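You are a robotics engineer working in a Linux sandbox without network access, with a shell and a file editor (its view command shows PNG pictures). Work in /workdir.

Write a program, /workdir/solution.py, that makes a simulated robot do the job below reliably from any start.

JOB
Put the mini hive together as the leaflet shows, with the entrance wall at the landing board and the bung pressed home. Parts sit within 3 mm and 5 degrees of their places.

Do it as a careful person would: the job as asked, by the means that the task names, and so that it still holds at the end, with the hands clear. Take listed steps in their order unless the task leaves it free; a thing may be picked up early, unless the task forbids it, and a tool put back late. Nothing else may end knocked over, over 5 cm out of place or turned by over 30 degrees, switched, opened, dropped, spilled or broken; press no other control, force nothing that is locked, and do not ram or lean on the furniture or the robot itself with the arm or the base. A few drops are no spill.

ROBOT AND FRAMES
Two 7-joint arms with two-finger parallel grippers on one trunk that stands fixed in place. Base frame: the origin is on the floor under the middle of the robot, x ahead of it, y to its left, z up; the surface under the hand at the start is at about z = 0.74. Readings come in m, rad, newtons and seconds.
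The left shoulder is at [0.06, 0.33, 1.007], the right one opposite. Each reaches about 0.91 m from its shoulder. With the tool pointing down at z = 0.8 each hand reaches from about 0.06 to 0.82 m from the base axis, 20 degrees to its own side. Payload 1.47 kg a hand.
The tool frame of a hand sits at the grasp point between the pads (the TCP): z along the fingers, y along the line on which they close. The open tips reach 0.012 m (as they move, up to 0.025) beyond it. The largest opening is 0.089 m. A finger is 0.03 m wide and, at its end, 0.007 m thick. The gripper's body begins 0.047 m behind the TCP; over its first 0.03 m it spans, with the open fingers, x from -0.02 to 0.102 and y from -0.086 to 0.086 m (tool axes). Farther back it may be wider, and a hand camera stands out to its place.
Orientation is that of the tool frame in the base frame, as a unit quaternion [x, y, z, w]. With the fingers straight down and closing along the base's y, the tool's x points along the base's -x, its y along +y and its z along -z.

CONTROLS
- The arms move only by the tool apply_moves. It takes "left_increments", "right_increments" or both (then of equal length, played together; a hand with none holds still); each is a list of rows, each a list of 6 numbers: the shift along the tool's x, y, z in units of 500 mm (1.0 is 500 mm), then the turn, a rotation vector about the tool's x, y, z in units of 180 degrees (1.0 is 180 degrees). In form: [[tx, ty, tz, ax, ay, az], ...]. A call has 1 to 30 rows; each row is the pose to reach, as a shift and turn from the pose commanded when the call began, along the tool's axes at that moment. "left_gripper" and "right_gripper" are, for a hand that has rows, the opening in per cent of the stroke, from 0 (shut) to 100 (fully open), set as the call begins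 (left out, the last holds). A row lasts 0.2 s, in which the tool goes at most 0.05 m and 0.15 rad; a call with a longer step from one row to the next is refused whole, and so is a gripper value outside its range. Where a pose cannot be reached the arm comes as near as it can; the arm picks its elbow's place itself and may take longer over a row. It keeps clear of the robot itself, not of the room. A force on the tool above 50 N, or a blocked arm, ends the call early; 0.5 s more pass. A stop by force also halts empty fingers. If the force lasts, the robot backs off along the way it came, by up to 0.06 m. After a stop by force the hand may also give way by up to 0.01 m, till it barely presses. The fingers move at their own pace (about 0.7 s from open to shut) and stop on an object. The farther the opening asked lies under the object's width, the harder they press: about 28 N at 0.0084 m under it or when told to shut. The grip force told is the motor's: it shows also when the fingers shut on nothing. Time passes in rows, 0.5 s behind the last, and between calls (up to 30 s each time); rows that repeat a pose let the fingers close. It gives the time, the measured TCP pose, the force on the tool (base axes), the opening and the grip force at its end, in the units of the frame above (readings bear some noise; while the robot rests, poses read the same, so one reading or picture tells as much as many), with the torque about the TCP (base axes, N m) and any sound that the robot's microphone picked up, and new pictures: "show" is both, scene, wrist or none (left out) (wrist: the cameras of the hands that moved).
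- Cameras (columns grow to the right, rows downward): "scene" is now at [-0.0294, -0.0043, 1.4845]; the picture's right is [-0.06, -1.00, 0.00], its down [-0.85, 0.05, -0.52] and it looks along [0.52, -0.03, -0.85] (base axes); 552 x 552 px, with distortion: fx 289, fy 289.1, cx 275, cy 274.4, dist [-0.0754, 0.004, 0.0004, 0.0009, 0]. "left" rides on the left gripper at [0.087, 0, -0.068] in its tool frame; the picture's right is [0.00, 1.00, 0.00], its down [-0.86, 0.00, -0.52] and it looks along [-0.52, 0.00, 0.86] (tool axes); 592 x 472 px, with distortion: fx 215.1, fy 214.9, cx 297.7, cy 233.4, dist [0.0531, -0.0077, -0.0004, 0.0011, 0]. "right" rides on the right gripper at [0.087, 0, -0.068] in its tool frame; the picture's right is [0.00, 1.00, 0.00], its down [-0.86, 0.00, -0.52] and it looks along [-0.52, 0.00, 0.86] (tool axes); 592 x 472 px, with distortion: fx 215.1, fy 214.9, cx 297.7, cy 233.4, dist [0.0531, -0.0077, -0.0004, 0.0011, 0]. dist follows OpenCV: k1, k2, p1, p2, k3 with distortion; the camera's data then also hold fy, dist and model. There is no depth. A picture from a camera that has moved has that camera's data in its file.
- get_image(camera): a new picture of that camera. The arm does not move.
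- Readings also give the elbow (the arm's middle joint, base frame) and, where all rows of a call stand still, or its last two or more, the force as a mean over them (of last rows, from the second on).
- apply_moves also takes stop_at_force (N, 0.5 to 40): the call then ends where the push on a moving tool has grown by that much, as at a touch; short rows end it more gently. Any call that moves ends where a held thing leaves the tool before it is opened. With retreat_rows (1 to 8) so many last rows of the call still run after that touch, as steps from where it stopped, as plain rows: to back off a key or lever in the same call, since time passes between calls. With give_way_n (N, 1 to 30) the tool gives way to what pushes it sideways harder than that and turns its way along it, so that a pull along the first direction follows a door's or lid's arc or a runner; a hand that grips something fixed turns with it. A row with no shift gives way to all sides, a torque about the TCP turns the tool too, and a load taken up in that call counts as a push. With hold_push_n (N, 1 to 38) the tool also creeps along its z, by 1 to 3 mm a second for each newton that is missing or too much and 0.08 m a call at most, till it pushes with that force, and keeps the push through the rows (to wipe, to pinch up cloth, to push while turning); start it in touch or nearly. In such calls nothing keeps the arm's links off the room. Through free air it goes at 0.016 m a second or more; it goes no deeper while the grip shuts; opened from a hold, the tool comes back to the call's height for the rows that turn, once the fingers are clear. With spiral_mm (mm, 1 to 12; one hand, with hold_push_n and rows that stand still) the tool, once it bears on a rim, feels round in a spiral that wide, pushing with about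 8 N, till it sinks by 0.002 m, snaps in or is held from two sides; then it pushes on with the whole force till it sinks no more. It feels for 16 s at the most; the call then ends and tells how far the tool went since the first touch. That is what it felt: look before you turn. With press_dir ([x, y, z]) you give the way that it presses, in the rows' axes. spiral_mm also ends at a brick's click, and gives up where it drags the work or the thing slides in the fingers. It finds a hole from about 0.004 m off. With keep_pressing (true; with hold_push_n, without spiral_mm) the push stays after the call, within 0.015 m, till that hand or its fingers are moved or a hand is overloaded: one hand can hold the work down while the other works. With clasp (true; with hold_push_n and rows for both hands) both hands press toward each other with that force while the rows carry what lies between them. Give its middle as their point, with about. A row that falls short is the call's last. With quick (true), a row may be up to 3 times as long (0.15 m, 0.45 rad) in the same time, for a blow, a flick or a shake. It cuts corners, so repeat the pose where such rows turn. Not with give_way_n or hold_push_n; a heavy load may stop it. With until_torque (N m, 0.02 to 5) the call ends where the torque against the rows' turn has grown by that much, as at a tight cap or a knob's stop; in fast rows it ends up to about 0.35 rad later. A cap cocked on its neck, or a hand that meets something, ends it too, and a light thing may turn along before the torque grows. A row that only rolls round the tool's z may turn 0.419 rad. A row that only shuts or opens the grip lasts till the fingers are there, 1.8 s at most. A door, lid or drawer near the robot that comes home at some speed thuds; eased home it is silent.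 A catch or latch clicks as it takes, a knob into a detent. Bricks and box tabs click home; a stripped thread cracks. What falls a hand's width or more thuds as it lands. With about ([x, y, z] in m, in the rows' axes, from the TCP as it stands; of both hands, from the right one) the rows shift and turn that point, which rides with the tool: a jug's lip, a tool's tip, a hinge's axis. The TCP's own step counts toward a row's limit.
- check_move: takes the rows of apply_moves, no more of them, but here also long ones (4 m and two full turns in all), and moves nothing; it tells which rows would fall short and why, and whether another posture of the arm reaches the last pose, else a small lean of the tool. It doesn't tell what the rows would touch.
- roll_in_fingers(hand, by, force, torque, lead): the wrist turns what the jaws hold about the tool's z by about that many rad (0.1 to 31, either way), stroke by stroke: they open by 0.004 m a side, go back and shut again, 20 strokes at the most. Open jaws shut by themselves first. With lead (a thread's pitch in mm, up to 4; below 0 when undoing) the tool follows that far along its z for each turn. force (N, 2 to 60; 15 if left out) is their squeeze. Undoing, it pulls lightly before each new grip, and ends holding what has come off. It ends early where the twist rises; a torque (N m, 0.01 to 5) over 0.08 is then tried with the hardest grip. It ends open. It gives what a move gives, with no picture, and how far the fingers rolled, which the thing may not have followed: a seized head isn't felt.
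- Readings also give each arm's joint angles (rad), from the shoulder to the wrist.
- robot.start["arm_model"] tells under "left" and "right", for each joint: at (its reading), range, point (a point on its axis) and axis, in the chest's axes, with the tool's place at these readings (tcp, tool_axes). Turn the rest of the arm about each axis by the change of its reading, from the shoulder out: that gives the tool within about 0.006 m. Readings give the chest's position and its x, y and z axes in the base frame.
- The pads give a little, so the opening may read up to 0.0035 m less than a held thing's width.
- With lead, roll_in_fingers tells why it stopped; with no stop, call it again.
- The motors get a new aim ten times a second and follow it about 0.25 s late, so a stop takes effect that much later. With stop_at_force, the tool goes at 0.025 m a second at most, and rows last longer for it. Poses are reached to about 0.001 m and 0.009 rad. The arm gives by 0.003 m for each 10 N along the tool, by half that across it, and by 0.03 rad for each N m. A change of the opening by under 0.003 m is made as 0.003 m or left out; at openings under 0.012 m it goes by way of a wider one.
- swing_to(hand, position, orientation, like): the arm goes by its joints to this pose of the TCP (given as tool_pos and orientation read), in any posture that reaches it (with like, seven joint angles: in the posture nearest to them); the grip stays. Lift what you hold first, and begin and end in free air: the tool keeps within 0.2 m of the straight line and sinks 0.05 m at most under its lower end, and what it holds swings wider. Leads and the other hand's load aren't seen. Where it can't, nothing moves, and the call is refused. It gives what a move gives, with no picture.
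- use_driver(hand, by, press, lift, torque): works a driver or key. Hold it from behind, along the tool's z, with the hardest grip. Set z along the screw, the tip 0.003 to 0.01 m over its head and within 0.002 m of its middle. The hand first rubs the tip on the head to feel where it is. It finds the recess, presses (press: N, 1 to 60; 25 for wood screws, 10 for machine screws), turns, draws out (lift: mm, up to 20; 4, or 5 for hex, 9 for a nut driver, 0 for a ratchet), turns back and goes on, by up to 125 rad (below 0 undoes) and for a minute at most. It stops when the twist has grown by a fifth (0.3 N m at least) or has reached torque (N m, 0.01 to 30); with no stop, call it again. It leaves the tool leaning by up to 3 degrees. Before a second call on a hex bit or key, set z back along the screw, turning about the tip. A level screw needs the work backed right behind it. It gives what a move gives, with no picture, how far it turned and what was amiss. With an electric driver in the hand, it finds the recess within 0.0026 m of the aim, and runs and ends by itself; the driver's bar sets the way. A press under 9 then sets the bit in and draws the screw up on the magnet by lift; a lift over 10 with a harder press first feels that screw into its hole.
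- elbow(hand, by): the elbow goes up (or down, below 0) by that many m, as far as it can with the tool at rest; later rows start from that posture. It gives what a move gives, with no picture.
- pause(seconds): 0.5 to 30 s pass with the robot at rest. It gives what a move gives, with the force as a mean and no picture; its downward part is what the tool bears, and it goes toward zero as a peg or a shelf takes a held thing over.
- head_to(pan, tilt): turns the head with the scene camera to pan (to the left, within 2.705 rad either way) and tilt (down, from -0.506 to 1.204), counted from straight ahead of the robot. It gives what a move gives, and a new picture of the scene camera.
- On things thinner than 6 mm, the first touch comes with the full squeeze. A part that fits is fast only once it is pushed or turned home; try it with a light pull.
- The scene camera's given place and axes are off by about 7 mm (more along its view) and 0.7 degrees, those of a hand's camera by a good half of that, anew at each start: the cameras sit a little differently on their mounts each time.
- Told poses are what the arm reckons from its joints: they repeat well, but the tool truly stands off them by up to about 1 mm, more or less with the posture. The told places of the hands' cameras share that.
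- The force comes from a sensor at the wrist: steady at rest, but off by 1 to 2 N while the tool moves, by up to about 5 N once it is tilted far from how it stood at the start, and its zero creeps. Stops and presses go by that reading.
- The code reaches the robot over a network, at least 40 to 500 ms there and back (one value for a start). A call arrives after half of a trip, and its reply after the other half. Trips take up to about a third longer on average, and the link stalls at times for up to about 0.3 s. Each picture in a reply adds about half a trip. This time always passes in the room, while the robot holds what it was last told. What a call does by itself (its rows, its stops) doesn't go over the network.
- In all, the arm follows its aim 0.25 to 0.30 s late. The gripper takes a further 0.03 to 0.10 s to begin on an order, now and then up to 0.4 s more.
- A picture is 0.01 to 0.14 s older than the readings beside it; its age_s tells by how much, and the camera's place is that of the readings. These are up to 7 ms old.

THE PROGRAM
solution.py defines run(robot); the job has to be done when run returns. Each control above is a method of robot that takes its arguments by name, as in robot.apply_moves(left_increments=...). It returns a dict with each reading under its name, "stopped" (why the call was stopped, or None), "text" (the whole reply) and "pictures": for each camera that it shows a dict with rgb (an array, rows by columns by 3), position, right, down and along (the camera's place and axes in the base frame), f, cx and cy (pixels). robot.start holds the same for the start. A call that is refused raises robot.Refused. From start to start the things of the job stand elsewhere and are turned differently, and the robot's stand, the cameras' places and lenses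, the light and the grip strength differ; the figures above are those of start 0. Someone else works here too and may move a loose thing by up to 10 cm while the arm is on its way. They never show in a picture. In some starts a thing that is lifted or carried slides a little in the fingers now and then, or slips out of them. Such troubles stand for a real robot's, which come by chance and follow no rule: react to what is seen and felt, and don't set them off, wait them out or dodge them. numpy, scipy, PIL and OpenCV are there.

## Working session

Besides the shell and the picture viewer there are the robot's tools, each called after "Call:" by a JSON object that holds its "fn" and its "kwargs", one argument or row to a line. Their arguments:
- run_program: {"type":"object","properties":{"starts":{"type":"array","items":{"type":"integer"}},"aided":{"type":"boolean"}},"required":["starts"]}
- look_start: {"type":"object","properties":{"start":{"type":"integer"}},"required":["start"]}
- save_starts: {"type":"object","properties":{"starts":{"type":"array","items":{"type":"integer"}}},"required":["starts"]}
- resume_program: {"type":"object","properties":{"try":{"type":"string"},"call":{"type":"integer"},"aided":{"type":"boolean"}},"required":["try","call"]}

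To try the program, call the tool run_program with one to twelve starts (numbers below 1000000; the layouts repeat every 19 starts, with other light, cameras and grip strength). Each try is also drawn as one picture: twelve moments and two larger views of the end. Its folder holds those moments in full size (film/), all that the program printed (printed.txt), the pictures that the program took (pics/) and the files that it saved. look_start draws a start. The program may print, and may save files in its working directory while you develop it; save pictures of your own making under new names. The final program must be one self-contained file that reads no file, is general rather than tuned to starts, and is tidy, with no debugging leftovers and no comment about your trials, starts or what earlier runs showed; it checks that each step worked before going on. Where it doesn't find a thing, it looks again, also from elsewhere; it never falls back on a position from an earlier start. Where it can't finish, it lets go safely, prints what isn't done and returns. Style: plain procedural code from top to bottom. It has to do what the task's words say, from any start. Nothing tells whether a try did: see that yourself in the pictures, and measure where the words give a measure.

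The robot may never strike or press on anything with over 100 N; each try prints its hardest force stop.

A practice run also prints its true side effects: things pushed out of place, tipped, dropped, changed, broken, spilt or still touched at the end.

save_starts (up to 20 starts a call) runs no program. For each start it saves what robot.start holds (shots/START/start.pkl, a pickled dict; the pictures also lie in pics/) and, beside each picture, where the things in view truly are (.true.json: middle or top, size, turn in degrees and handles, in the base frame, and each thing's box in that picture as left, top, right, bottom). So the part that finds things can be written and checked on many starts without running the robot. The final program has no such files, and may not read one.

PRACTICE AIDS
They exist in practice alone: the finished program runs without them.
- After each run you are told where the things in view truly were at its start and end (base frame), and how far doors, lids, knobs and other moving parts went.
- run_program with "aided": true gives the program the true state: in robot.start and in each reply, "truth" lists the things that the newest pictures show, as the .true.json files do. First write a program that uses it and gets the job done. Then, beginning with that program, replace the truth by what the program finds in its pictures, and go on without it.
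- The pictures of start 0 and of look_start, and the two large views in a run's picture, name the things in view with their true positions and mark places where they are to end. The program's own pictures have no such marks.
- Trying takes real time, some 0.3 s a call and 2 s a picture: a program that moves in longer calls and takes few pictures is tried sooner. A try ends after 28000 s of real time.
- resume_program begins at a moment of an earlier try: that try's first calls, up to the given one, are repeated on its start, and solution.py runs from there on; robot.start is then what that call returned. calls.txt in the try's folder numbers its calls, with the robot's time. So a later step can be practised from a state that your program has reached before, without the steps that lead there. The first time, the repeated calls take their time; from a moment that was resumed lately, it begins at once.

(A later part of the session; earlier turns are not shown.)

```bash
cd /workdir/dev; cat plantest.py; time python3 plantest.py 2 14 2>&1 | tail -30
```

```text
from T import *
import sys
def mkjob(s):
    st=pickle.load(open(f'/workdir/shots/{s}/start.pkl','rb'))
    return {'arms':st['arm_model'],'chest':shift(*st['chest position']),'reading':st,'world':W0(s)}
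if __name__=='__main__':
  for s in map(int,sys.argv[1:]):
    job=mkjob(s); w=job['world']; t=w['truth']['cork bung']
    if t['tilt']>0: w['things']['cork bung']['pose']=shift(*t['centre'])@turn(-Y*t['tilt']*DEG)@shift(z=-0.0095)
    for k,pp in (('crown board',0),):pass
    print('start',s,w['things']['board']['pose'][:2,3]); t0=time.time()
    for n in PARTS:
        p=plan_part(job,n)
        if p is None: print('   ',n,'NONE')
        else:
            T=w['things'][n]['pose']@p['tool']
            print('    %-18s %-5s cost %5.1f lean %3.0f z%s x%s tcp%s q%s'%(n,p['hand'],p['cost'],np.degrees(np.arccos(-T[2,2].clip(-1,1))),T[:2,2].round(1),T[:3,0].round(1),(p['tool'][:3,3]*1e3).round(),p['posture'] if p['posture'] is None else p['posture'].round(1)))
            h=p['hand']; q=np.array(job['reading'][h+'_joint angles'])[None] if p['posture'] is None else p['posture'][None]
            seat=seats_of(w,n)[0]@p['swivel']; q,_=rehearse(job,h,q,np.zeros(1),arm_chain(job,h,q)[0],at_least(w,seat@p['tool'],0.22)[None]); job['reading'][h+'_joint angles']=q[0]
        w['things'][n]['pose']=seats_of(w,n)[0]
    print(time.time()-t0)
start 2 [ 0.47 -0.05]
Traceback (most recent call last):
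  File "/workdir/dev/plantest.py", line 13, in <module>
    p=plan_part(job,n)
  File "<string>", line 732, in plan_part
KeyError: 'parked'
real	0m1.680s
user	0m2.258s
sys	0m0.100s
```

```bash
cd /workdir/dev; sed -i "s/'world':W0(s)}/'world':W0(s),'parked':set()}/" plantest.py; python3 plantest.py 2 14 2>&1 | cut -c1-110 | grep -E "start|gate|frame|crown|bung|roof"
```

```text
start 2 [ 0.47 -0.05]
    entrance gate      right cost   1.1 lean  22 z[0.4 0. ] x[-0.9  0.  -0.4] tcp[-14.   0.  40.] qNone
    first wax frame    left  cost   2.9 lean   0 z[0. 0.] x[1. 0. 0.] tcp[  0.   0. 106.] qNone
    second wax frame   left  cost   2.2 lean   0 z[0. 0.] x[1. 0. 0.] tcp[  0.   0. 106.] qNone
    third wax frame    left  cost   2.1 lean   0 z[0. 0.] x[1. 0. 0.] tcp[  0.   0. 106.] qNone
    fourth wax frame   left  cost   2.1 lean   0 z[0. 0.] x[1. 0. 0.] tcp[  0.   0. 106.] qNone
    frame feeder       right cost   3.1 lean   0 z[0. 0.] x[-1.  0.  0.] tcp[  0.   0. 108.] qNone
    crown board        left  cost   2.9 lean  12 z[0.2 0. ] x[1.  0.  0.2] tcp[-5. 50. 37.] qNone
    cork bung          left  cost   1.5 lean   0 z[0. 0.] x[ 0.9 -0.4  0. ] tcp[ 0.  0. 36.] qNone
    hive roof          right cost   0.5 lean   0 z[0. 0.] x[0. 1. 0.] tcp[ 0.  0. 92.] qNone
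start 14 [ 0.62 -0.1 ]
    entrance gate      right cost   1.4 lean  30 z[0.5 0. ] x[-0.9  0.  -0.5] tcp[-16.   0.  39.] qNone
    first wax frame    left  cost   4.4 lean  24 z[0.4 0. ] x[0.9 0.  0.4] tcp[-10.   0. 110.] qNone
    second wax frame   left  cost   4.1 lean  24 z[0.4 0. ] x[0.9 0.  0.4] tcp[-10.   0. 110.] qNone
    third wax frame    right cost   5.1 lean  24 z[0.4 0. ] x[-0.9  0.  -0.4] tcp[-10.   0. 110.] q[ 0.8  0.6 
    fourth wax frame   right cost   3.0 lean  12 z[0.2 0. ] x[-1.   0.  -0.2] tcp[ -5.   0. 109.] qNone
    frame feeder       right cost   3.5 lean  12 z[0.2 0. ] x[1.  0.  0.2] tcp[ -5.   0. 111.] qNone
    crown board        right cost   1.2 lean   0 z[0. 0.] x[1. 0. 0.] tcp[  0. -50.  34.] qNone
    cork bung          right cost   3.7 lean   0 z[0. 0.] x[1.  0.2 0. ] tcp[ 0.  0. 36.] qNone
    hive roof          right cost   4.1 lean  12 z[0.  0.2] x[0.  1.  0.2] tcp[ 0. -5. 95.] qNone
```

Call:
{"fn": "run_program", "kwargs": {
  "starts": [2,14,5,8]
}}

```text
start 2: the program ran to its end; ended at 564 s after 345 calls; force stops 0; side effects: mini hive end1 is still touched; picture: runs/013_start2/film.png
truly, at the start (base frame, m): entrance wall middle [0.524, 0.185, 0.802], turned -90.0 degrees; short wall middle [0.56, 0.363, 0.802], turned -90.0 degrees; plain long wall middle [0.596, 0.185, 0.802], turned 90.0 degrees; short wall middle [0.56, 0.311, 0.802], turned -90.0 degrees; wax frame middle [0.375, 0.355, 0.797], turned -90.0 degrees; wax frame middle [0.375, 0.299, 0.797], turned -90.0 degrees; wax frame middle [0.375, 0.243, 0.797], turned -90.0 degrees; wax frame middle [0.375, 0.187, 0.797], turned -90.0 degrees; frame feeder middle [0.375, 0.131, 0.797], turned -90.0 degrees; entrance gate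 middle [0.345, -0.01, 0.77], turned -90.0 degrees; crown board middle [0.373, -0.34, 0.761], turned -90.0 degrees; hive roof middle [0.56, -0.34, 0.791], turned -90.0 degrees; cork bung middle [0.307, -0.168, 0.759], turned -53.0 degrees; hive floor middle [0.521, -0.05, 0.813], turned -90.0 degrees; mini hive work board middle [0.47, -0.05, 0.753], turned -90.0 degrees
truly, at the end (base frame, m): entrance wall middle [0.483, -0.051, 0.824], turned -90.0 degrees; short wall middle [0.541, 0.04, 0.935], turned -90.0 degrees; plain long wall middle [0.598, -0.051, 0.824], turned 90.0 degrees; short wall middle [0.541, -0.142, 0.824], turned -90.0 degrees; wax frame middle [0.375, 0.355, 0.797], turned -90.0 degrees; wax frame middle [0.375, 0.299, 0.797], turned -90.0 degrees; wax frame middle [0.375, 0.243, 0.797], turned -90.0 degrees; wax frame middle [0.375, 0.187, 0.797], turned -90.0 degrees; frame feeder middle [0.375, 0.131, 0.797], turned -90.0 degrees; entrance gate middle [0.345, -0.01, 0.77], turned -90.0 degrees; crown board middle [0.373, -0.34, 0.761], turned -90.0 degrees; hive roof middle [0.56, -0.34, 0.791], turned -90.0 degrees; cork bung middle [0.307, -0.168, 0.759], turned -53.0 degrees; hive floor middle [0.521, -0.05, 0.813], turned -90.0 degrees; mini hive work board middle [0.47, -0.05, 0.753], turned -90.0 degrees; little blue t-shirt middle [0.786, 0.333, 0.775], its own corners (two of the hem, then the upper outer ends) [[0.711, 0.335, 0.742], [0.777, 0.34, 0.741], [0.839, 0.242, 0.741], [0.728, 0.416, 0.741]], the middle of its top edge [0.876, 0.31, 0.742], 21% lying open
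Not done: the second short wall does not go in

start 14: the program ran to its end; ended at 276 s after 161 calls; force stops 0; side effects: none; picture: runs/013_start14/film.png
truly, at the start (base frame, m): entrance wall middle [0.674, 0.135, 0.802], turned -90.0 degrees; short wall middle [0.71, 0.313, 0.802], turned -90.0 degrees; plain long wall middle [0.746, 0.135, 0.802], turned 90.0 degrees; short wall middle [0.71, 0.261, 0.802], turned -90.0 degrees; wax frame middle [0.525, 0.305, 0.797], turned -90.0 degrees; wax frame middle [0.525, 0.249, 0.797], turned -90.0 degrees; wax frame middle [0.525, 0.193, 0.797], turned -90.0 degrees; wax frame middle [0.525, 0.137, 0.797], turned -90.0 degrees; frame feeder middle [0.525, 0.081, 0.797], turned -90.0 degrees; entrance gate middle [0.495, -0.06, 0.77], turned -90.0 degrees; crown board middle [0.523, -0.39, 0.761], turned -90.0 degrees; hive roof middle [0.71, -0.39, 0.791], turned -90.0 degrees; cork bung middle [0.515, -0.251, 0.759], turned 162.0 degrees; mini hive work board middle [0.62, -0.1, 0.753], turned -90.0 degrees; hive floor middle [0.671, -0.1, 0.813], turned -90.0 degrees
truly, at the end (base frame, m): entrance wall middle [0.632, -0.1, 0.824], turned -90.0 degrees; short wall middle [0.69, -0.193, 0.824], turned -90.0 degrees; plain long wall middle [0.749, -0.101, 0.824], turned 90.0 degrees; short wall middle [0.71, 0.211, 0.771], turned 173.0 degrees; wax frame middle [0.525, 0.305, 0.797], turned -90.0 degrees; wax frame middle [0.525, 0.249, 0.797], turned -90.0 degrees; wax frame middle [0.525, 0.193, 0.797], turned -90.0 degrees; wax frame middle [0.525, 0.137, 0.797], turned -90.0 degrees; frame feeder middle [0.525, 0.081, 0.797], turned -90.0 degrees; entrance gate middle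 [0.495, -0.06, 0.77], turned -90.0 degrees; crown board middle [0.523, -0.39, 0.761], turned -90.0 degrees; hive roof middle [0.71, -0.39, 0.791], turned -90.0 degrees; cork bung middle [0.515, -0.251, 0.759], turned 162.0 degrees; mini hive leaflet middle [0.935, -0.335, 0.873], turned -94.0 degrees; hive floor middle [0.671, -0.101, 0.813], turned -90.0 degrees; mini hive work board middle [0.62, -0.1, 0.753], turned -90.0 degrees
Not done: the second short wall is out of reach

start 5: the program ran to its end; ended at 381 s after 261 calls; force stops 0; side effects: mini hive end2 is still touched; picture: runs/013_start5/film.png
truly, at the start (base frame, m): entrance wall middle [0.624, 0.135, 0.802], turned -90.0 degrees; short wall middle [0.66, 0.313, 0.802], turned -90.0 degrees; plain long wall middle [0.696, 0.135, 0.802], turned 90.0 degrees; short wall middle [0.66, 0.261, 0.802], turned -90.0 degrees; wax frame middle [0.475, 0.305, 0.797], turned -90.0 degrees; wax frame middle [0.475, 0.249, 0.797], turned -90.0 degrees; wax frame middle [0.475, 0.193, 0.797], turned -90.0 degrees; wax frame middle [0.475, 0.137, 0.797], turned -90.0 degrees; frame feeder middle [0.475, 0.081, 0.797], turned -90.0 degrees; entrance gate middle [0.445, -0.06, 0.77], turned -90.0 degrees; crown board middle [0.473, -0.39, 0.761], turned -90.0 degrees; hive roof middle [0.66, -0.39, 0.791], turned -90.0 degrees; cork bung middle [0.399, -0.201, 0.759], turned -39.0 degrees; mini hive work board middle [0.57, -0.1, 0.753], turned -90.0 degrees; hive floor middle [0.621, -0.1, 0.813], turned -90.0 degrees
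truly, at the end (base frame, m): entrance wall middle [0.583, -0.101, 0.824], turned -90.0 degrees; short wall middle [0.66, 0.313, 0.802], turned -90.0 degrees; plain long wall middle [0.699, -0.101, 0.824], turned 90.0 degrees; short wall middle [0.645, -0.194, 0.936], turned -90.0 degrees; wax frame middle [0.475, 0.193, 0.797], turned -90.0 degrees; wax frame middle [0.475, 0.137, 0.797], turned -90.0 degrees; frame feeder middle [0.475, 0.081, 0.797], turned -90.0 degrees; entrance gate middle [0.445, -0.06, 0.77], turned -90.0 degrees; crown board middle [0.473, -0.39, 0.761], turned -90.0 degrees; hive roof middle [0.66, -0.39, 0.791], turned -90.0 degrees; cork bung middle [0.399, -0.201, 0.759], turned -39.0 degrees; hive floor middle [0.622, -0.101, 0.813], turned -90.0 degrees; mini hive work board middle [0.57, -0.1, 0.753], turned -90.0 degrees; mini hive leaflet middle [0.92, -0.331, 0.873], turned -82.0 degrees
Not done: the first short wall does not go in

start 8: the program ran to its end; ended at 529 s after 344 calls; force stops 0; side effects: none; picture: runs/013_start8/film.png
truly, at the start (base frame, m): entrance wall middle [0.524, 0.085, 0.802], turned -90.0 degrees; short wall middle [0.56, 0.263, 0.802], turned -90.0 degrees; plain long wall middle [0.596, 0.085, 0.802], turned 90.0 degrees; short wall middle [0.56, 0.211, 0.802], turned -90.0 degrees; wax frame middle [0.375, 0.255, 0.797], turned -90.0 degrees; wax frame middle [0.375, 0.199, 0.797], turned -90.0 degrees; wax frame middle [0.375, 0.143, 0.797], turned -90.0 degrees; wax frame middle [0.375, 0.087, 0.797], turned -90.0 degrees; frame feeder middle [0.375, 0.031, 0.797], turned -90.0 degrees; entrance gate middle [0.345, -0.11, 0.77], turned -90.0 degrees; crown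 board middle [0.373, -0.44, 0.761], turned -90.0 degrees; hive roof middle [0.56, -0.44, 0.791], turned -90.0 degrees; cork bung middle [0.39, -0.283, 0.759], turned -47.0 degrees; hive floor middle [0.521, -0.15, 0.813], turned -90.0 degrees; mini hive work board middle [0.47, -0.15, 0.753], turned -90.0 degrees; mini hive leaflet middle [0.791, -0.313, 0.873], turned -92.0 degrees
truly, at the end (base frame, m): entrance wall middle [0.482, -0.148, 0.825], turned -90.0 degrees; short wall middle [0.541, -0.057, 0.824], turned -90.0 degrees; plain long wall middle [0.598, -0.149, 0.824], turned 90.0 degrees; short wall middle [0.539, -0.241, 0.824], turned -90.0 degrees; wax frame middle [0.54, -0.084, 0.827], turned -90.0 degrees; wax frame middle [0.54, -0.116, 0.827], turned -90.0 degrees; wax frame middle [0.539, -0.148, 0.827], turned -90.0 degrees; wax frame middle [0.54, -0.18, 0.827], turned -90.0 degrees; frame feeder middle [0.54, -0.213, 0.827], turned -90.0 degrees; entrance gate middle [0.461, -0.149, 0.792], turned -90.0 degrees; crown board middle [0.537, -0.149, 0.888], turned -90.0 degrees; hive roof middle [0.56, -0.44, 0.791], turned -90.0 degrees; cork bung middle [0.537, -0.149, 0.888], turned -32.0 degrees; hive floor middle [0.521, -0.149, 0.813], turned -90.0 degrees; mini hive work board middle [0.47, -0.15, 0.753], turned -90.0 degrees; mini hive leaflet middle [0.791, -0.313, 0.873], turned -92.0 degrees
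Not done: the right hand was stopped: the pose is out of reach
```

```bash
cd /workdir; ls runs | tail -6; grep -v -E "swing" runs/013_start8/log.txt | sed -n '/STATE 4/,$p' | cut -c1-170
```

```text
012_start14
012_start2
013_start14
013_start2
013_start5
013_start8
 132   227 ==== STATE 4 entrance gate
 132   227 PLAN entrance gate right cost 2.1 lean 22 x [-0.9  0.  -0.4] tcp [-14.   0.  40.]
 135   234    fit#57 entrance gate q0.76 n52 [0.5 -0.3 -0.2 | -0.00 -0.01 0.45]
 137   236    fit#58 entrance gate q0.63 n98 [-0.1 0.6 -0.4 | 0.00 -0.01 -0.10]
 139   239    lower free left -0.1 step 5 F [-0.7, 0.1, 0.3] M [-0.02, -0.08, -0.03]
 140   241    fingers 0.0 -> 70.1 F [-0.6, 0.3, 0.2]
 144   244    search#59 entrance gate q0.88 n143 [ 444.1 -151.3  810. ] yaw -0.3 tilt 0.1 0.2s
 144   244    fit#60 entrance gate q0.87 n144 [0.7 -0.8 0.3 | -0.12 -0.25 -0.10]
 144   244    fit#61 hive floor q0.85 n323 [0.0 1.2 -1.7 | 0.03 -0.02 -0.14]
 144   244    off seat [-16.3 -1.0 38.7 | 0.20 0.15 -0.03] 
 146   247    lower free left -0.6 step 5 F [-0.9, 0.3, 0.2] M [-0.03, -0.11, -0.03]
 147   247    search#62 entrance gate q0.86 n144 [ 457.8 -149.4  794.8] yaw -0.3 tilt 0.1 0.2s
 147   247    fit#63 entrance gate q0.85 n144 [0.7 -0.8 0.4 | -0.05 -0.23 -0.13]
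 147   247    fit#64 hive floor q0.81 n339 [-0.2 0.1 -0.0 | 0.01 -0.03 -0.04]
 147   247    off seat [-2.4 1.0 23.5 | 0.13 0.20 0.09] 
 157   259    lower free left -0.3 step 1 F [-0.8, 0.2, 0.2] M [-0.02, -0.1, -0.02]
 158   260    lower free left 0.1 step 4 F [-0.2, 0.0, 0.1] M [-0.02, -0.12, -0.01]
 159   262    lower TOUCH left 5.1 step 1 F [-0.7, 0.1, 0.8] M [0.01, -0.11, -0.02]
 160   263    fingers 75.0 -> 74.9 F [-0.7, 0.3, 0.2]
 163   266    fit#65 hive floor q0.83 n346 [0.0 0.1 -0.1 | 0.01 0.01 0.02]
 163   266    fit#66 entrance gate q0.86 n102 [0.7 0.4 0.4 | 0.19 -0.04 -0.16]
 163   266 HOME entrance gate [0.7 0.3 0.5 | 0.18 -0.05 -0.17]
 164   268 ==== STATE 5 first wax frame
 164   268 PLAN first wax frame right cost 3.4 lean 12 x [-1.   0.  -0.2] tcp [ -5.   0. 109.]
 166   272    fit#67 first wax frame q0.88 n85 [-1.4 0.3 0.2 | -0.00 -0.01 0.04]
 168   273    fit#68 first wax frame q0.85 n103 [0.3 0.2 0.2 | 0.00 -0.04 -0.05]
 170   276    lower free left 1.2 step 5 F [-0.7, 0.3, -0.1] M [-0.05, -0.1, -0.01]
 171   277    fingers 0.0 -> 16.0 F [-0.6, 0.4, -0.1]
 175   283    search#69 first wax frame q0.83 n105 [537.5 -87.3 895.4] yaw -0.1 tilt 0.4 0.4s
 175   283    fit#70 first wax frame q0.81 n106 [0.6 -1.8 -0.3 | -0.49 -0.18 -0.10]
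 175   283    fit#71 hive floor q0.87 n282 [-0.3 -0.5 0.5 | -0.00 0.05 0.03]
 175   283    off seat [-1.5 -0.4 115.9 | -0.21 -0.10 0.21] 
 177   289    lower free left -0.6 step 5 F [-0.6, 0.2, -0.1] M [-0.03, -0.09, -0.01]
 178   289    search#72 first wax frame q0.82 n81 [541.3 -84.8 802.4] yaw -0.0 tilt 3.2 0.4s
 178   289    fit#73 first wax frame q0.80 n79 [-0.1 -0.8 -0.2 | -0.18 0.01 -0.20]
 178   289    fit#74 hive floor q0.82 n347 [-0.0 1.0 -0.1 | 0.13 0.06 -0.03]
 178   289    off seat [-3.8 1.3 19.4 | 0.55 0.49 0.08] 
 184   298    lower free left -0.6 step 1 F [-0.8, 0.2, -0.1] M [-0.03, -0.11, -0.02]
 185   301    lower TOUCH left 4.3 step 1 F [-0.8, 0.2, 0.2] M [-0.01, -0.16, 0.0]
 186   302    fingers 21.0 -> 20.8 F [-0.9, -1.5, -0.2]
 189   305    fit#75 hive floor q0.83 n403 [-0.3 0.9 0.3 | 0.02 0.03 -0.06]
 189   305    fit#76 first wax frame q0.89 n68 [-0.2 0.6 0.9 | -0.17 -0.06 -0.17]
 189   305 HOME first wax frame [-0.0 -0.2 0.6 | -0.19 -0.09 -0.11]
 190   306 ==== STATE 6 second wax frame
 190   306 PLAN second wax frame right cost 2.4 lean 0 x [-1.  0.  0.] tcp [  0.   0. 106.]
 192   309    fit#77 second wax frame q0.86 n69 [-1.3 0.0 0.1 | 0.00 -0.00 -0.02]
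 194   311    fit#78 second wax frame q0.87 n93 [-0.3 0.1 0.0 | -0.01 -0.00 -0.02]
 196   314    lower free left 1.2 step 5 F [-0.9, 0.1, -0.2] M [-0.02, -0.13, 0.0]
 197   315    fingers 0.0 -> 16.0 F [-0.9, -0.1, 0.0]
 201   321    search#79 second wax frame q0.50 n72 [ 554.3 -116.4  900.4] yaw -0.6 tilt 17.8 0.3s
 201   321    fit#80 second wax frame q0.69 n101 [0.9 -1.3 0.1 | -0.25 -0.18 -0.24]
 201   321    fit#81 hive floor q0.83 n241 [0.5 -1.0 0.1 | -0.02 0.01 0.04]
 201   321    off seat [-2.0 0.9 116.2 | 0.03 -0.15 -0.24] 
 203   327    lower free left -0.3 step 5 F [-0.8, 0.0, -0.5] M [-0.01, -0.11, -0.01]
 204   327    search#82 second wax frame q0.78 n89 [ 539.  -116.6  800.4] yaw -0.2 tilt 1.1 0.3s
 204   327    fit#83 second wax frame q0.78 n85 [0.3 -0.6 0.1 | -0.12 -0.05 -0.24]
 204   327    fit#84 hive floor q0.80 n411 [-0.5 1.0 -0.2 | 0.01 0.02 -0.02]
 204   327    off seat [-3.0 0.9 19.9 | 0.26 0.54 0.13] 
 210   335    lower free left -0.4 step 1 F [-0.6, -0.1, -0.1] M [0.02, -0.08, -0.01]
 211   338    lower TOUCH left 4.2 step 1 F [-0.5, 0.8, 0.7] M [-0.07, -0.07, 0.0]
 212   339    fingers 21.0 -> 20.8 F [-0.7, 0.1, 0.0]
 215   342    fit#85 hive floor q0.82 n379 [0.2 -0.0 0.1 | 0.00 -0.01 0.01]
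 215   342    fit#86 second wax frame q0.85 n80 [0.4 0.2 0.5 | -0.01 0.33 0.08]
 215   342 HOME second wax frame [0.2 0.2 0.4 | -0.01 0.34 0.07]
 216   343 ==== STATE 7 third wax frame
 216   343 PLAN third wax frame right cost 2.6 lean 12 x [-1.   0.  -0.2] tcp [ -5.   0. 109.]
 218   346    fit#87 third wax frame q0.85 n84 [-1.0 0.3 -0.1 | -0.00 -0.01 -0.07]
 220   348    fit#88 third wax frame q0.85 n101 [0.3 0.1 0.2 | -0.00 -0.02 0.06]
 222   351    lower free left 1.1 step 5 F [-0.9, 0.5, -0.1] M [-0.08, -0.12, -0.03]
 223   352    fingers 0.0 -> 16.0 F [-1.1, 0.4, 0.2]
 227   359    search#89 third wax frame q0.79 n104 [ 537.1 -149.3  896. ] yaw -0.1 tilt 0.2 0.3s
 227   359    fit#90 third wax frame q0.79 n105 [0.4 -1.0 -0.1 | -0.28 -0.18 -0.14]
 227   359    fit#91 hive floor q0.86 n272 [-0.2 -0.5 -0.4 | -0.02 0.02 -0.00]
 227   359    off seat [-1.5 0.4 116.3 | 0.01 -0.21 0.25] 
 229   365    lower free left -0.9 step 5 F [-0.7, 0.2, -0.2] M [-0.03, -0.1, -0.02]
 230   365    search#92 third wax frame q0.78 n76 [ 540.1 -147.9  802.4] yaw 0.0 tilt 2.8 0.3s
 230   365    fit#93 third wax frame q0.86 n73 [0.1 -0.5 -0.0 | -0.13 0.14 -0.22]
 230   365    fit#94 hive floor q0.86 n496 [0.3 0.6 0.5 | 0.00 0.01 0.01]
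 230   365    off seat [-3.8 1.4 18.7 | 0.27 0.56 0.16] 
 235   372    lower free left -0.5 step 1 F [-0.9, 0.2, -0.2] M [-0.03, -0.13, -0.02]
 236   375    lower TOUCH left 4.1 step 1 F [-0.9, 0.1, 0.5] M [-0.02, -0.15, -0.02]
 237   376    fingers 21.0 -> 20.8 F [-0.6, 0.2, -0.2]
 240   379    fit#95 hive floor q0.85 n369 [-0.2 -0.5 0.0 | -0.01 -0.01 -0.02]
 240   379    fit#96 third wax frame q0.90 n69 [-0.4 0.2 0.0 | -0.07 0.12 -0.47]
 240   379 HOME third wax frame [-0.2 0.6 0.0 | -0.06 0.12 -0.45]
 241   380 ==== STATE 8 fourth wax frame
 241   380 PLAN fourth wax frame right cost 2.6 lean 12 x [-1.   0.  -0.2] tcp [ -5.   0. 109.]
 243   383    fit#97 fourth wax frame q0.85 n84 [-1.1 0.5 -0.1 | -0.01 -0.00 0.06]
 245   384    fit#98 fourth wax frame q0.85 n98 [0.3 -0.1 -0.2 | -0.03 0.00 -0.00]
 247   388    lower free left 1.4 step 5 F [-0.7, 0.0, 0.2] M [0.0, -0.08, -0.01]
 248   389    fingers 0.0 -> 16.0 F [-0.5, -0.1, 0.2]
 252   394    search#99 fourth wax frame q0.80 n104 [ 537.  -181.9  897. ] yaw -0.4 tilt 0.1 0.5s
 252   394    fit#100 fourth wax frame q0.79 n104 [0.8 -0.7 0.2 | -0.12 -0.24 -0.08]
 252   394    fit#101 hive floor q0.86 n264 [0.4 -0.3 -0.2 | -0.04 -0.01 -0.03]
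 252   394    off seat [-1.8 0.0 116.9 | 0.02 -0.11 -0.02] 
 254   400    lower free left -0.4 step 5 F [-0.8, 0.1, -0.3] M [-0.01, -0.11, -0.03]
 255   400    search#102 fourth wax frame q0.81 n80 [ 534.6 -181.2  800.3] yaw -0.5 tilt 0.8 0.3s
 255   400    fit#103 fourth wax frame q0.81 n80 [0.3 -0.9 0.4 | -0.17 0.07 -0.14]
 255   400    fit#104 hive floor q0.85 n417 [-0.1 0.4 -0.1 | -0.00 0.05 0.04]
 255   400    off seat [-3.6 0.4 19.8 | 0.08 0.61 -0.10] 
 262   409    lower free left -0.2 step 1 F [-1.0, 0.2, -0.3] M [-0.03, -0.13, -0.02]
 263   413    lower TOUCH left 3.9 step 1 F [-0.8, 0.0, 0.6] M [0.02, -0.1, -0.02]
 264   414    fingers 21.0 -> 20.8 F [-0.9, 0.0, -0.1]
 267   417    fit#105 hive floor q0.84 n426 [-0.2 0.1 0.1 | -0.00 -0.04 0.02]
 267   417    fit#106 fourth wax frame q0.90 n65 [0.1 0.2 0.3 | -0.03 -0.07 -0.19]
 267   417 HOME fourth wax frame [0.4 0.1 0.2 | -0.03 -0.04 -0.20]
 268   418 ==== STATE 9 frame feeder
 268   418 PLAN frame feeder right cost 3.2 lean 0 x [ 1. -0.  0.] tcp [  0.   0. 108.]
 270   425    fit#107 frame feeder q0.93 n120 [-1.4 -0.2 0.1 | 0.00 0.00 -0.22]
 272   427    fit#108 frame feeder q0.88 n167 [0.4 0.3 0.3 | 0.00 0.05 0.14]
 274   430    lower free left 2.7 step 5 F [-0.8, 0.6, 0.0] M [-0.09, -0.12, -0.01]
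 275   432    fingers 0.0 -> 16.0 F [-0.6, 0.5, 0.0]
 279   438    search#109 frame feeder q0.80 n167 [ 536.1 -214.4  896.3] yaw -0.4 tilt 0.3 0.4s
 279   438    fit#110 frame feeder q0.80 n168 [0.3 -1.5 -0.3 | -0.07 0.08 -0.25]
 279   438    fit#111 hive floor q0.87 n176 [0.5 -1.1 -0.6 | -0.01 -0.04 -0.05]
 279   438    off seat [-2.3 0.0 116.7 | 0.16 0.29 0.03] 
 281   445    lower free left 0.5 step 5 F [-0.5, 0.3, -0.9] M [-0.05, -0.06, -0.01]
 282   445    search#112 frame feeder q0.86 n156 [ 535.4 -213.4  800.9] yaw -0.4 tilt 0.3 0.3s
 282   445    fit#113 frame feeder q0.86 n156 [0.1 -1.3 0.2 | -0.15 -0.01 -0.25]
 282   445    fit#114 hive floor q0.80 n266 [-0.3 0.5 1.1 | -0.02 -0.01 0.07]
 282   445    off seat [-2.7 0.7 19.9 | 0.10 0.21 -0.04] 
 289   454    lower free left 0.6 step 1 F [-0.9, 0.3, -0.8] M [-0.04, -0.12, -0.02]
 290   457    lower free left 3.6 step 1 F [-1.1, -0.5, 4.6] M [-0.09, -0.06, -0.01]
 291   458    fingers 21.0 -> 20.8 F [-0.4, 2.4, 0.2]
 294   462    fit#115 hive floor q0.79 n279 [0.3 -0.5 -0.5 | -0.00 -0.02 0.00]
 294   462    fit#116 frame feeder q0.89 n147 [0.8 -0.3 -0.3 | 0.20 0.01 -0.01]
 294   462 HOME frame feeder [0.5 0.3 0.2 | 0.20 0.03 -0.02]
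 295   462 ==== STATE 10 crown board
 295   462 PLAN crown board right cost 0.9 lean 0 x [ 1. -0. -0.] tcp [  0. -50.  34.]
 297   465    fit#117 crown board q0.83 n221 [0.9 -0.2 -1.0 | 0.00 -0.01 -0.01]
 299   467    fit#118 crown board q0.70 n369 [0.1 0.8 0.2 | 0.05 -0.06 0.04]
 301   470    lower free left 0.8 step 5 F [-0.5, 0.2, -0.1] M [-0.02, -0.07, -0.01]
 302   471    fingers 0.0 -> 14.1 F [-0.4, 0.1, -0.1]
 306   477    search#119 crown board q0.62 n436 [ 535.9 -150.2  896.9] yaw -0.2 tilt 0.7 0.2s
 306   477    fit#120 crown board q0.67 n434 [0.2 -1.5 -0.1 | -0.82 0.35 0.09]
 306   477    fit#121 hive floor q0.77 n162 [0.3 -0.0 -0.1 | -0.01 -0.02 0.01]
 306   477    off seat [-2.3 -0.3 20.3 | -0.68 0.64 0.29] 
 308   479    lower free left 0.4 step 5 F [-0.6, 0.2, -1.2] M [-0.1, -0.08, -0.02]
 309   479    search#122 crown board q0.63 n433 [ 535.7 -149.6  882.1] yaw 0.2 tilt 0.6 0.3s
 309   479    fit#123 crown board q0.62 n431 [-0.1 -1.4 -0.1 | -0.54 0.77 -0.11]
 309   479    fit#124 hive floor q0.78 n166 [-0.4 -0.1 0.1 | -0.01 -0.01 0.02]
 309   479    off seat [-2.4 1.0 5.3 | 0.41 0.73 0.07] 
 311   483    lower TOUCH left 5.9 step 1 F [-0.5, 0.5, 0.5] M [-0.17, 0.03, -0.02]
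 312   484    fingers 19.0 -> 19.2 F [-0.6, 0.3, -0.4]
 315   487    fit#125 hive floor q0.82 n129 [0.3 -0.1 0.1 | -0.00 0.00 -0.04]
 315   487    fit#126 crown board q0.71 n420 [-2.0 0.1 0.1 | -0.11 0.17 -0.10]
 315   487 HOME crown board [-2.3 0.2 -0.0 | -0.10 0.17 -0.06]
 316   488 ==== STATE 11 cork bung
 316   488 PLAN cork bung right cost 1.7 lean 0 x [ 1.  -0.3  0. ] tcp [ 0.  0. 36.]
 318   491    fit#127 cork bung q0.72 n45 [-0.1 0.0 0.3 | 0.77 0.32 0.01]
 320   493    fit#128 cork bung q0.78 n77 [0.3 0.0 0.0 | 1.10 -0.68 -0.00]
 322   496    lower free left 0.5 step 5 F [-0.7, 0.5, -0.1] M [-0.07, -0.09, -0.02]
 323   498    fingers 0.0 -> 35.5 F [-0.8, 0.6, 0.0]
 327   502    search#129 cork bung q0.72 n85 [ 533.1 -150.1  917.5] yaw 148.9 tilt 0.0 0.2s
 327   502    fit#130 cork bung q0.69 n83 [-0.2 0.8 -0.1 | -0.12 0.14 -0.92]
 327   502    fit#131 crown board q0.67 n394 [-0.5 0.3 -0.6 | -0.01 0.01 0.06]
 327   502    off seat [1.7 1.4 40.0 | -0.06 -0.03 -0.71] 
 329   506    lower free left 0.1 step 5 F [-0.8, 0.2, -0.2] M [-0.04, -0.12, -0.02]
 330   506    search#132 cork bung q0.54 n91 [ 528.7 -149.   885.3] yaw 150.1 tilt 6.9 0.2s
 330   506    fit#133 cork bung q0.70 n83 [-0.5 0.7 -0.0 | -0.40 0.75 -0.94]
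 330   506    fit#134 crown board q0.63 n439 [0.1 0.1 0.2 | -0.08 -0.03 -0.03]
 330   506    off seat [2.2 0.3 10.9 | -0.28 0.32 0.11] 
 335   512    lower free left 1.1 step 1 F [-0.6, 0.1, 2.4] M [-0.07, -0.08, 0.0]
 336   513    fingers 41.0 -> 41.3 F [-0.7, 0.1, 0.0]
 341   521    lower free left -0.1 step 5 F [-0.7, 0.4, -0.1] M [-0.06, -0.09, -0.01]
 342   523    lower free left 3.3 step 2 F [-1.5, 0.0, 4.9] M [-0.06, -0.08, -0.02]
 343   527    TEXT heard: snap
 344   529 MISHAP the right hand was stopped: the pose is out of reach
 344   529 real 659 s, cpu 53 s
```

```bash
cd /workdir; tail -4 runs/013_start8/calls.txt | cut -c1-400; echo; for s in 14; do echo == $s; grep -v -E "swing" runs/013_start$s/log.txt | sed -n '/STATE 3/,$p' | cut -c1-150; done; echo == 5;  grep -v -E "swing" runs/013_start5/log.txt | sed -n '/STATE 2/,$p' | cut -c1-150 | head -45
```

```text
341 520.6 s apply_moves
342 522.8 s apply_moves
343 527.4 s apply_moves
344 529.0 s apply_moves

== 14
 140   234 ==== STATE 3 second short wall
 140   234 PLAN second short wall left cost 1.8 lean 12 x [1.  0.  0.2] tcp [-20.   0.  99.]
 142   239    fit#50 second short wall q0.30 n52 [-0.1 -0.9 -0.0 | 0.00 -0.00 -0.21]
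 142   239 MISHAP the second short wall is not where it was
 143   241    fingers 15.0 -> 14.7 F [0.0, -0.3, 0.1]
 152   258    search#51 second short wall q0.47 n193 [804.8 363.6 752.2] yaw 87.3 tilt 1.2 1.3s
 161   276    search#52 second short wall q0.59 n124 [ 835.8 -474.3  750.2] yaw 79.5 tilt 0.7 2.5s
 161   276 PLAN second short wall None
 161   276 MISHAP the second short wall is out of reach
 161   276 real 334 s, cpu 41 s
== 5
  93   161 ==== STATE 2 first short wall
  93   161 PLAN first short wall left cost 4.7 lean 34 x [ 0.8 -0.   0.6] tcp [-14.   0. 101.]
  95   165    fit#43 first short wall q0.99 n47 [-0.3 -0.9 -0.1 | 0.00 -0.00 0.02]
  97   167    fit#44 first short wall q0.97 n72 [-0.1 0.2 -0.4 | -0.00 -0.00 0.07]
  99   170    lower free left -0.4 step 5 F [0.4, -0.3, -0.1] M [0.05, 0.04, 0.03]
 100   171    fingers 0.0 -> 9.9 F [0.3, 0.5, -0.4]
 104   178    search#45 first short wall q0.87 n67 [ 634.1 -193.9  893.1] yaw 0.0 tilt 3.6 0.3s
 104   178    fit#46 first short wall q0.74 n69 [0.2 -1.5 -0.2 | 0.02 0.01 0.09]
 104   178    fit#47 hive floor q0.80 n175 [0.4 -1.2 -0.0 | -0.01 -0.02 -0.06]
 104   178    off seat [-6.6 -1.0 121.1 | 0.14 3.65 0.02] SLID [1.3 -1.6 -2.6 | -0.04 3.64 0.03]
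 106   181    lower free left -0.6 step 5 F [0.6, -0.2, -0.6] M [0.04, 0.08, 0.03]
 107   181    search#48 first short wall q0.91 n66 [ 638.8 -193.8  880.1] yaw -0.1 tilt 1.9 0.2s
 107   181    fit#49 first short wall q0.90 n67 [0.4 0.3 0.1 | -0.00 -0.02 0.03]
 107   181    fit#50 hive floor q0.81 n189 [-0.2 -0.0 -0.1 | -0.02 -0.03 -0.02]
 107   181    off seat [0.3 -0.8 109.6 | -0.06 0.04 -0.01] 
 111   188    lower TOUCH left 2.2 step 1 F [0.3, -0.2, 0.5] M [0.04, 0.03, 0.02]
 113   189    search#51 first short wall q0.91 n66 [ 638.9 -193.8  881.1] yaw -0.0 tilt 1.6 0.2s
 113   189    fit#52 first short wall q0.92 n67 [0.3 -0.1 0.1 | 0.00 -0.02 0.08]
 113   189    fit#53 hive floor q0.80 n192 [0.0 -0.4 0.2 | -0.01 -0.03 -0.02]
 113   189    off seat [0.4 -0.4 110.3 | -0.05 -0.18 0.06] 
 117   195    lower free left 1.7 step 1 F [-1.0, -0.1, 2.1] M [0.15, -0.13, 0.1]
 118   197    lower TOUCH left 95.2 step 4 F [0.4, 0.3, 1.9] M [0.15, -0.23, 0.1]
 119   198    lower TOUCH left 95.1 step 4 F [0.3, 0.7, 1.6] M [0.06, -0.1, 0.04]
 120   200    lower TOUCH left 94.8 step 4 F [-0.3, 0.3, 1.2] M [0.15, -0.09, 0.11]
 122   201    search#54 first short wall q0.90 n68 [ 645.7 -193.2  881.7] yaw 0.1 tilt 4.0 0.2s
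 122   201    fit#55 first short wall q0.90 n66 [0.4 0.1 0.1 | -0.00 -0.02 0.05]
 122   201    fit#56 hive floor q0.82 n190 [-0.1 0.2 0.1 | -0.02 -0.02 0.04]
 122   201    off seat [-0.6 -0.2 109.3 | 0.18 -0.02 0.06] 
 124   205    lower free left 1.4 step 1 F [-0.2, -0.2, 1.2] M [0.1, -0.01, 0.06]
 125   206    lower TOUCH left 94.6 step 4 F [0.5, 0.1, 0.5] M [0.09, -0.15, 0.06]
 126   208    lower TOUCH left 94.8 step 4 F [1.1, 0.1, 1.3] M [0.12, -0.05, 0.08]
 127   209    lower TOUCH left 94.9 step 4 F [-0.4, 0.4, 1.5] M [0.12, -0.1, 0.08]
 129   210    search#57 first short wall q0.90 n67 [ 646.6 -194.7  881.4] yaw 0.3 tilt 4.2 0.2s
 129   210    fit#58 first short wall q0.89 n67 [0.3 0.0 0.1 | -0.00 -0.02 0.12]
 129   210    fit#59 hive floor q0.81 n189 [0.2 -0.1 -0.1 | -0.01 -0.02 0.00]
 129   210    off seat [0.1 -1.6 109.0 | 0.16 -0.14 0.24] 
 135   219    lower free left 1.1 step 1 F [-0.8, 0.0, 2.6] M [0.1, -0.09, 0.05]
 136   220    lower TOUCH left 94.2 step 4 F [0.2, 0.5, 1.8] M [0.13, -0.07, 0.09]
 137   222    lower TOUCH left 94.2 step 4 F [0.3, -0.5, 1.2] M [0.04, -0.07, 0.03]
 138   223    lower TOUCH left 94.0 step 4 F [0.2, -0.1, 1.1] M [0.07, -0.12, 0.05]
 140   224    search#60 first short wall q0.90 n69 [ 647.8 -195.   882.5] yaw -0.0 tilt 5.9 0.3s
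 140   224    fit#61 first short wall q0.88 n67 [0.2 0.1 0.1 | -0.00 -0.01 0.02]
 140   224    fit#62 hive floor q0.83 n193 [0.4 -0.1 0.2 | -0.01 -0.01 -0.00]
 140   224    off seat [-2.3 -1.8 108.7 | -0.12 0.13 -0.08] 
 146   233    lower free left 0.5 step 1 F [-0.5, -0.2, 1.0] M [0.11, -0.02, 0.07]
```

```bash
cd /workdir; echo == 2;  grep -v -E "swing" runs/013_start2/log.txt | sed -n '/STATE 0/,$p' | grep -v -E "search#|fit#" | cut -c1-130 | head -120
```

```text
== 2
  18    34 ==== STATE 0 entrance wall
  18    34 PLAN entrance wall left cost 0.8 lean 0 x [ 0. -1.  0.] tcp [ 4.  0. 94.]
  25    58    lower free left -0.8 step 5 F [0.2, 0.0, 0.0] M [-0.01, 0.03, 0.01]
  26    59    fingers 0.0 -> 17.9 F [0.5, -0.1, 0.1]
  30    64    off seat [0.8 -0.8 130.0 | -1.12 0.03 0.21] SLID [0.1 -0.4 5.0 | 0.07 -0.98 0.12]
  32    67    lower free left -0.4 step 5 F [0.1, 0.2, -0.8] M [-0.03, 0.01, 0.01]
  33    67    off seat [0.4 -0.1 109.3 | 0.11 -0.01 0.17] 
  36    72    lower free left 0.2 step 1 F [0.0, 0.1, -0.8] M [-0.02, 0.0, 0.01]
  37    77    lower free left 0.6 step 4 F [0.3, 0.3, 0.0] M [-0.09, 0.03, 0.02]
  38    78    lower TOUCH left 9.1 step 1 F [-0.1, 0.2, 0.1] M [-0.07, 0.01, 0.0]
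  39    80    lower TOUCH left 9.2 step 1 F [-0.2, 0.5, 1.3] M [-0.15, 0.05, -0.03]
  41    85    off seat [0.2 0.0 109.2 | -0.11 0.19 0.08] 
  45    91    lower free left 0.0 step 1 F [0.3, 0.0, -0.6] M [-0.01, 0.04, 0.0]
  46    96    lower free left 0.2 step 4 F [2.5, 0.1, 0.5] M [-0.06, 0.08, 0.05]
  47    98    lower TOUCH left 8.8 step 1 F [0.5, 0.6, 1.1] M [-0.21, 0.07, 0.03]
  48   100    lower TOUCH left 8.9 step 1 F [0.0, 0.8, 1.7] M [-0.19, 0.09, -0.04]
  50   105    off seat [-0.0 -0.6 109.6 | -0.18 0.14 -0.20] 
  60   117    lower free left -0.4 step 1 F [-0.1, -0.2, -0.6] M [0.02, -0.03, 0.0]
  61   122    lower free left -0.3 step 4 F [-0.1, 0.8, 1.1] M [-0.09, 0.02, 0.04]
  62   123    lower TOUCH left 8.6 step 1 F [0.8, 0.1, 0.7] M [-0.19, -0.04, 0.01]
  63   125    lower TOUCH left 8.5 step 1 F [-0.8, 0.5, 1.8] M [-0.2, 0.05, -0.05]
  65   130    off seat [0.5 -0.3 109.9 | -0.14 -0.33 0.05] 
  68   135    lower TOUCH left 0.2 step 1 F [1.1, 0.4, -1.0] M [-0.04, -0.04, 0.03]
  69   141    lower free left 0.1 step 4 F [2.7, 0.2, 0.3] M [0.0, 0.03, 0.05]
  70   142    lower TOUCH left 8.5 step 1 F [3.2, -0.8, 0.7] M [-0.13, 0.04, 0.05]
  71   144    lower TOUCH left 8.5 step 1 F [3.4, -0.8, 0.7] M [0.0, 0.04, -0.02]
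  73   149    off seat [-0.6 -0.5 109.7 | -0.10 -0.16 0.07] 
  76   154    lower free left 0.2 step 1 F [0.4, -0.3, -0.9] M [0.03, 0.03, -0.02]
  77   160    lower free left 0.3 step 4 F [3.0, -0.2, 0.6] M [-0.03, 0.06, -0.05]
  78   161    lower TOUCH left 8.6 step 1 F [1.5, -0.1, 0.9] M [-0.05, 0.09, -0.01]
  79   163    lower TOUCH left 8.6 step 1 F [1.2, 0.0, 0.9] M [0.05, 0.09, 0.01]
  81   168    off seat [-1.2 0.7 106.2 | 0.47 -0.30 -0.05] SLID [0.1 -0.8 -4.0 | -0.21 0.81 -0.13]
  86   174    lower TOUCH left 3.6 step 1 F [0.3, 0.6, 0.3] M [-0.06, 0.06, 0.04]
  88   175    off seat [-0.1 -0.6 109.5 | 0.12 -0.43 -0.05] 
  92   181    lower TOUCH left 1.4 step 1 F [-0.2, 0.4, 0.2] M [0.02, -0.01, -0.02]
  93   183    lower TOUCH left 94.5 step 4 F [-0.9, 1.0, -1.0] M [0.11, -0.02, -0.01]
  94   188    lower free left 0.8 step 4 F [0.2, 0.1, -0.6] M [-0.03, 0.04, 0.01]
  95   190    lower TOUCH left 4.9 step 1 F [0.2, -0.3, 0.3] M [0.03, 0.01, -0.01]
  96   192    fingers 23.0 -> 23.2 F [0.1, -0.1, 0.3]
  99   194 HOME entrance wall [0.3 0.4 0.1 | 0.12 0.02 -0.06]
 100   196 ==== STATE 1 plain long wall
 100   196 PLAN plain long wall left cost 0.5 lean 12 x [ 0.  -1.   0.2] tcp [-4.  5. 97.]
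 106   203    lower free left -0.6 step 5 F [0.1, -0.1, -0.1] M [0.01, 0.0, 0.0]
 107   204    fingers 0.0 -> 17.9 F [1.4, 0.1, -0.2]
 111   209    off seat [-0.9 0.2 124.7 | 0.16 -0.02 -0.05] 
 113   212    lower free left -0.4 step 5 F [0.2, -0.2, -0.9] M [0.04, 0.03, 0.0]
 114   212    off seat [0.4 -1.1 109.3 | 0.18 0.03 -0.13] 
 119   219    lower free left -0.5 step 1 F [1.5, 0.2, -1.2] M [0.04, -0.05, -0.11]
 120   224    lower free left -0.8 step 4 F [-0.6, 0.6, 0.4] M [-0.05, -0.16, -0.08]
 121   226    lower TOUCH left 3.8 step 1 F [-0.3, 0.1, 0.5] M [0.02, -0.14, -0.03]
 122   228    fingers 23.0 -> 23.2 F [0.1, 0.0, 0.3]
 125   230 HOME plain long wall [0.2 1.0 -0.3 | 0.11 -0.41 -0.01]
 126   232 ==== STATE 2 first short wall
 126   232 PLAN first short wall left cost 1.1 lean 12 x [1.  0.  0.2] tcp [-5.  0. 99.]
 132   241    lower free left -0.1 step 5 F [-0.2, 0.2, 0.7] M [-0.05, -0.02, -0.01]
 133   242    fingers 0.0 -> 9.9 F [-0.4, 1.7, 0.8]
 137   249    off seat [-0.9 -0.8 124.0 | -0.28 -0.01 0.09] 
 139   252    lower free left -0.6 step 5 F [-0.1, 0.0, -0.5] M [-0.03, -0.02, -0.01]
 140   252    off seat [0.7 -0.2 115.9 | 0.10 -0.32 0.03] SLID [-1.2 0.2 6.2 | -0.00 -0.32 0.04]
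 149   261    lower TOUCH left 14.3 step 1 F [-0.2, 0.4, -0.1] M [-0.02, -0.01, -0.02]
 151   262    off seat [-1.6 -0.4 106.4 | -0.05 0.46 0.15] SLID [0.9 -0.5 -4.0 | 0.17 0.17 0.05]
 154   267    lower free left 0.7 step 1 F [-0.1, 0.6, 0.1] M [-0.04, 0.0, -0.03]
 155   272    lower free left 0.2 step 4 F [0.1, 0.4, -0.2] M [-0.07, 0.01, -0.02]
 156   274    lower TOUCH left 9.1 step 1 F [0.1, 0.4, 0.6] M [-0.07, -0.01, -0.02]
 157   276    lower TOUCH left 9.1 step 1 F [-0.2, 0.6, 0.7] M [-0.07, -0.11, -0.04]
 159   280    off seat [0.1 -0.1 110.1 | -0.14 -0.10 0.12] 
 166   288    lower TOUCH left 7.2 step 1 F [0.3, 0.6, -0.2] M [-0.05, 0.14, -0.04]
 168   289    off seat [0.8 -0.7 110.1 | -0.13 -0.12 0.29] 
 177   300    lower free left 0.2 step 1 F [0.2, 0.2, -0.3] M [-0.07, -0.01, -0.02]
 178   305    lower free left -0.2 step 4 F [0.7, 0.1, -0.1] M [-0.09, -0.01, 0.0]
 179   307    lower TOUCH left 8.7 step 1 F [0.0, 0.8, 0.8] M [-0.11, -0.05, 0.01]
 180   309    lower TOUCH left 8.7 step 1 F [0.0, 0.9, 1.1] M [-0.11, -0.05, 0.02]
 182   314    off seat [-1.0 -0.1 110.4 | -0.05 0.03 0.00] 
 186   320    lower free left -0.0 step 1 F [0.0, 0.0, -0.3] M [-0.04, 0.0, -0.01]
 187   325    lower free left -0.2 step 4 F [-0.1, 0.4, 0.0] M [-0.1, -0.01, -0.02]
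 188   327    lower TOUCH left 8.6 step 1 F [-0.5, 0.8, 1.1] M [-0.11, -0.07, 0.01]
 189   328    lower TOUCH left 8.6 step 1 F [-0.5, 0.7, 1.2] M [-0.07, -0.11, 0.01]
 191   333    off seat [-0.7 0.3 109.7 | 0.04 0.08 -0.02] 
 194   337    lower TOUCH left 10.7 step 1 F [0.1, 0.2, 1.1] M [-0.1, -0.06, -0.03]
 196   338    off seat [1.2 -2.0 104.3 | 0.27 0.03 -0.19] SLID [0.7 -0.8 -5.7 | -0.04 0.11 -0.06]
 202   346    lower free left -0.3 step 1 F [-0.7, -0.1, -0.3] M [-0.11, 0.05, -0.04]
 203   352    lower free left -0.8 step 4 F [-0.1, -0.5, -0.2] M [-0.06, 0.04, 0.02]
 204   354    lower free left 3.2 step 1 F [-0.8, 0.9, 5.2] M [0.0, 0.24, -0.02]
 205   355    fingers 15.0 -> 14.8 F [0.1, 0.2, 0.7]
 208   358 HOME first short wall [-0.8 0.1 -0.3 | -0.10 0.27 0.03]
 209   360 ==== STATE 3 second short wall
 209   360 PLAN second short wall left cost 0.3 lean 0 x [1. 0. 0.] tcp [ 0.  0. 96.]
 215   368    lower free left -0.3 step 5 F [-0.4, 0.1, 0.6] M [-0.05, -0.06, -0.01]
 216   369    fingers 0.0 -> 9.9 F [-0.6, 1.1, 0.6]
 220   375    off seat [0.1 -3.1 124.4 | -0.30 0.01 0.11] 
 222   377    lower free left -0.6 step 5 F [0.1, -0.1, -0.5] M [-0.01, 0.02, -0.01]
 223   377    off seat [-0.4 -1.0 109.2 | 0.15 0.13 0.07] 
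 227   383    lower TOUCH left 5.5 step 1 F [0.2, 0.2, -0.2] M [-0.02, 0.04, -0.02]
 229   384    off seat [0.4 -0.4 110.6 | 0.13 0.07 0.03] 
 232   389    lower free left 0.6 step 1 F [0.4, 1.2, 0.4] M [0.12, 0.05, -0.02]
 233   394    lower free left 0.3 step 4 F [0.3, 2.9, 1.0] M [0.05, 0.06, -0.06]
 234   396    lower TOUCH left 7.9 step 1 F [0.4, 1.4, 0.3] M [0.01, 0.01, -0.02]
 235   397    lower TOUCH left 7.9 step 1 F [0.3, 1.1, 0.1] M [0.04, -0.02, -0.04]
 237   402    off seat [0.1 -1.2 110.1 | -0.19 0.17 0.12] 
 241   407    lower TOUCH left 6.4 step 1 F [-0.1, -0.4, -0.3] M [0.04, 0.07, -0.01]
 243   408    off seat [1.0 -0.0 110.7 | -0.26 0.17 0.06] 
 248   415    lower free left -0.1 step 1 F [0.7, 0.3, -0.2] M [-0.06, 0.03, -0.01]
 249   420    lower free left 0.3 step 4 F [0.3, 0.3, -0.3] M [-0.05, 0.05, -0.01]
 250   422    lower TOUCH left 8.0 step 1 F [-0.2, 0.0, 0.4] M [0.02, -0.07, 0.0]
 251   424    lower TOUCH left 8.0 step 1 F [0.1, -0.1, 0.4] M [0.01, -0.04, -0.01]
 253   429    off seat [-1.0 -0.4 109.4 | -0.30 0.25 0.04] 
 257   434    lower free left -0.4 step 1 F [0.1, 0.1, 0.3] M [-0.03, 0.03, -0.01]
 258   440    lower free left -0.1 step 4 F [0.2, -0.2, -0.4] M [0.01, 0.03, -0.01]
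 259   442    lower TOUCH left 7.7 step 1 F [0.0, 0.2, 0.4] M [-0.01, 0.02, 0.01]
 260   443    lower TOUCH left 7.7 step 1 F [0.1, 0.3, 0.8] M [-0.03, -0.01, 0.01]
 262   448    off seat [0.8 0.2 110.4 | -0.20 -0.04 0.04] 
 272   460    lower free left -0.5 step 1 F [0.3, 0.9, -0.2] M [0.1, 0.05, -0.02]
 273   465    lower free left 0.3 step 4 F [-0.7, 3.2, 1.8] M [0.02, 0.05, -0.01]
 274   467    lower TOUCH left 7.9 step 1 F [0.3, 1.1, 0.7] M [0.02, 0.03, -0.02]
 275   468    lower TOUCH left 7.9 step 1 F [0.2, 0.7, 0.6] M [0.0, 0.03, -0.02]
 277   474    off seat [0.4 -0.7 110.2 | -0.27 -0.04 0.16] 
 281   479    lower TOUCH left 5.8 step 1 F [0.0, 0.0, -0.4] M [-0.02, 0.01, 0.0]
 283   480    off seat [0.3 0.3 110.5 | -0.18 0.06 0.00] 
 286   484    lower TOUCH left 10.0 step 1 F [0.7, -0.1, 0.3] M [-0.01, 0.04, -0.01]
 288   484    off seat [-1.5 -1.5 109.5 | -0.25 0.09 0.06] 
```

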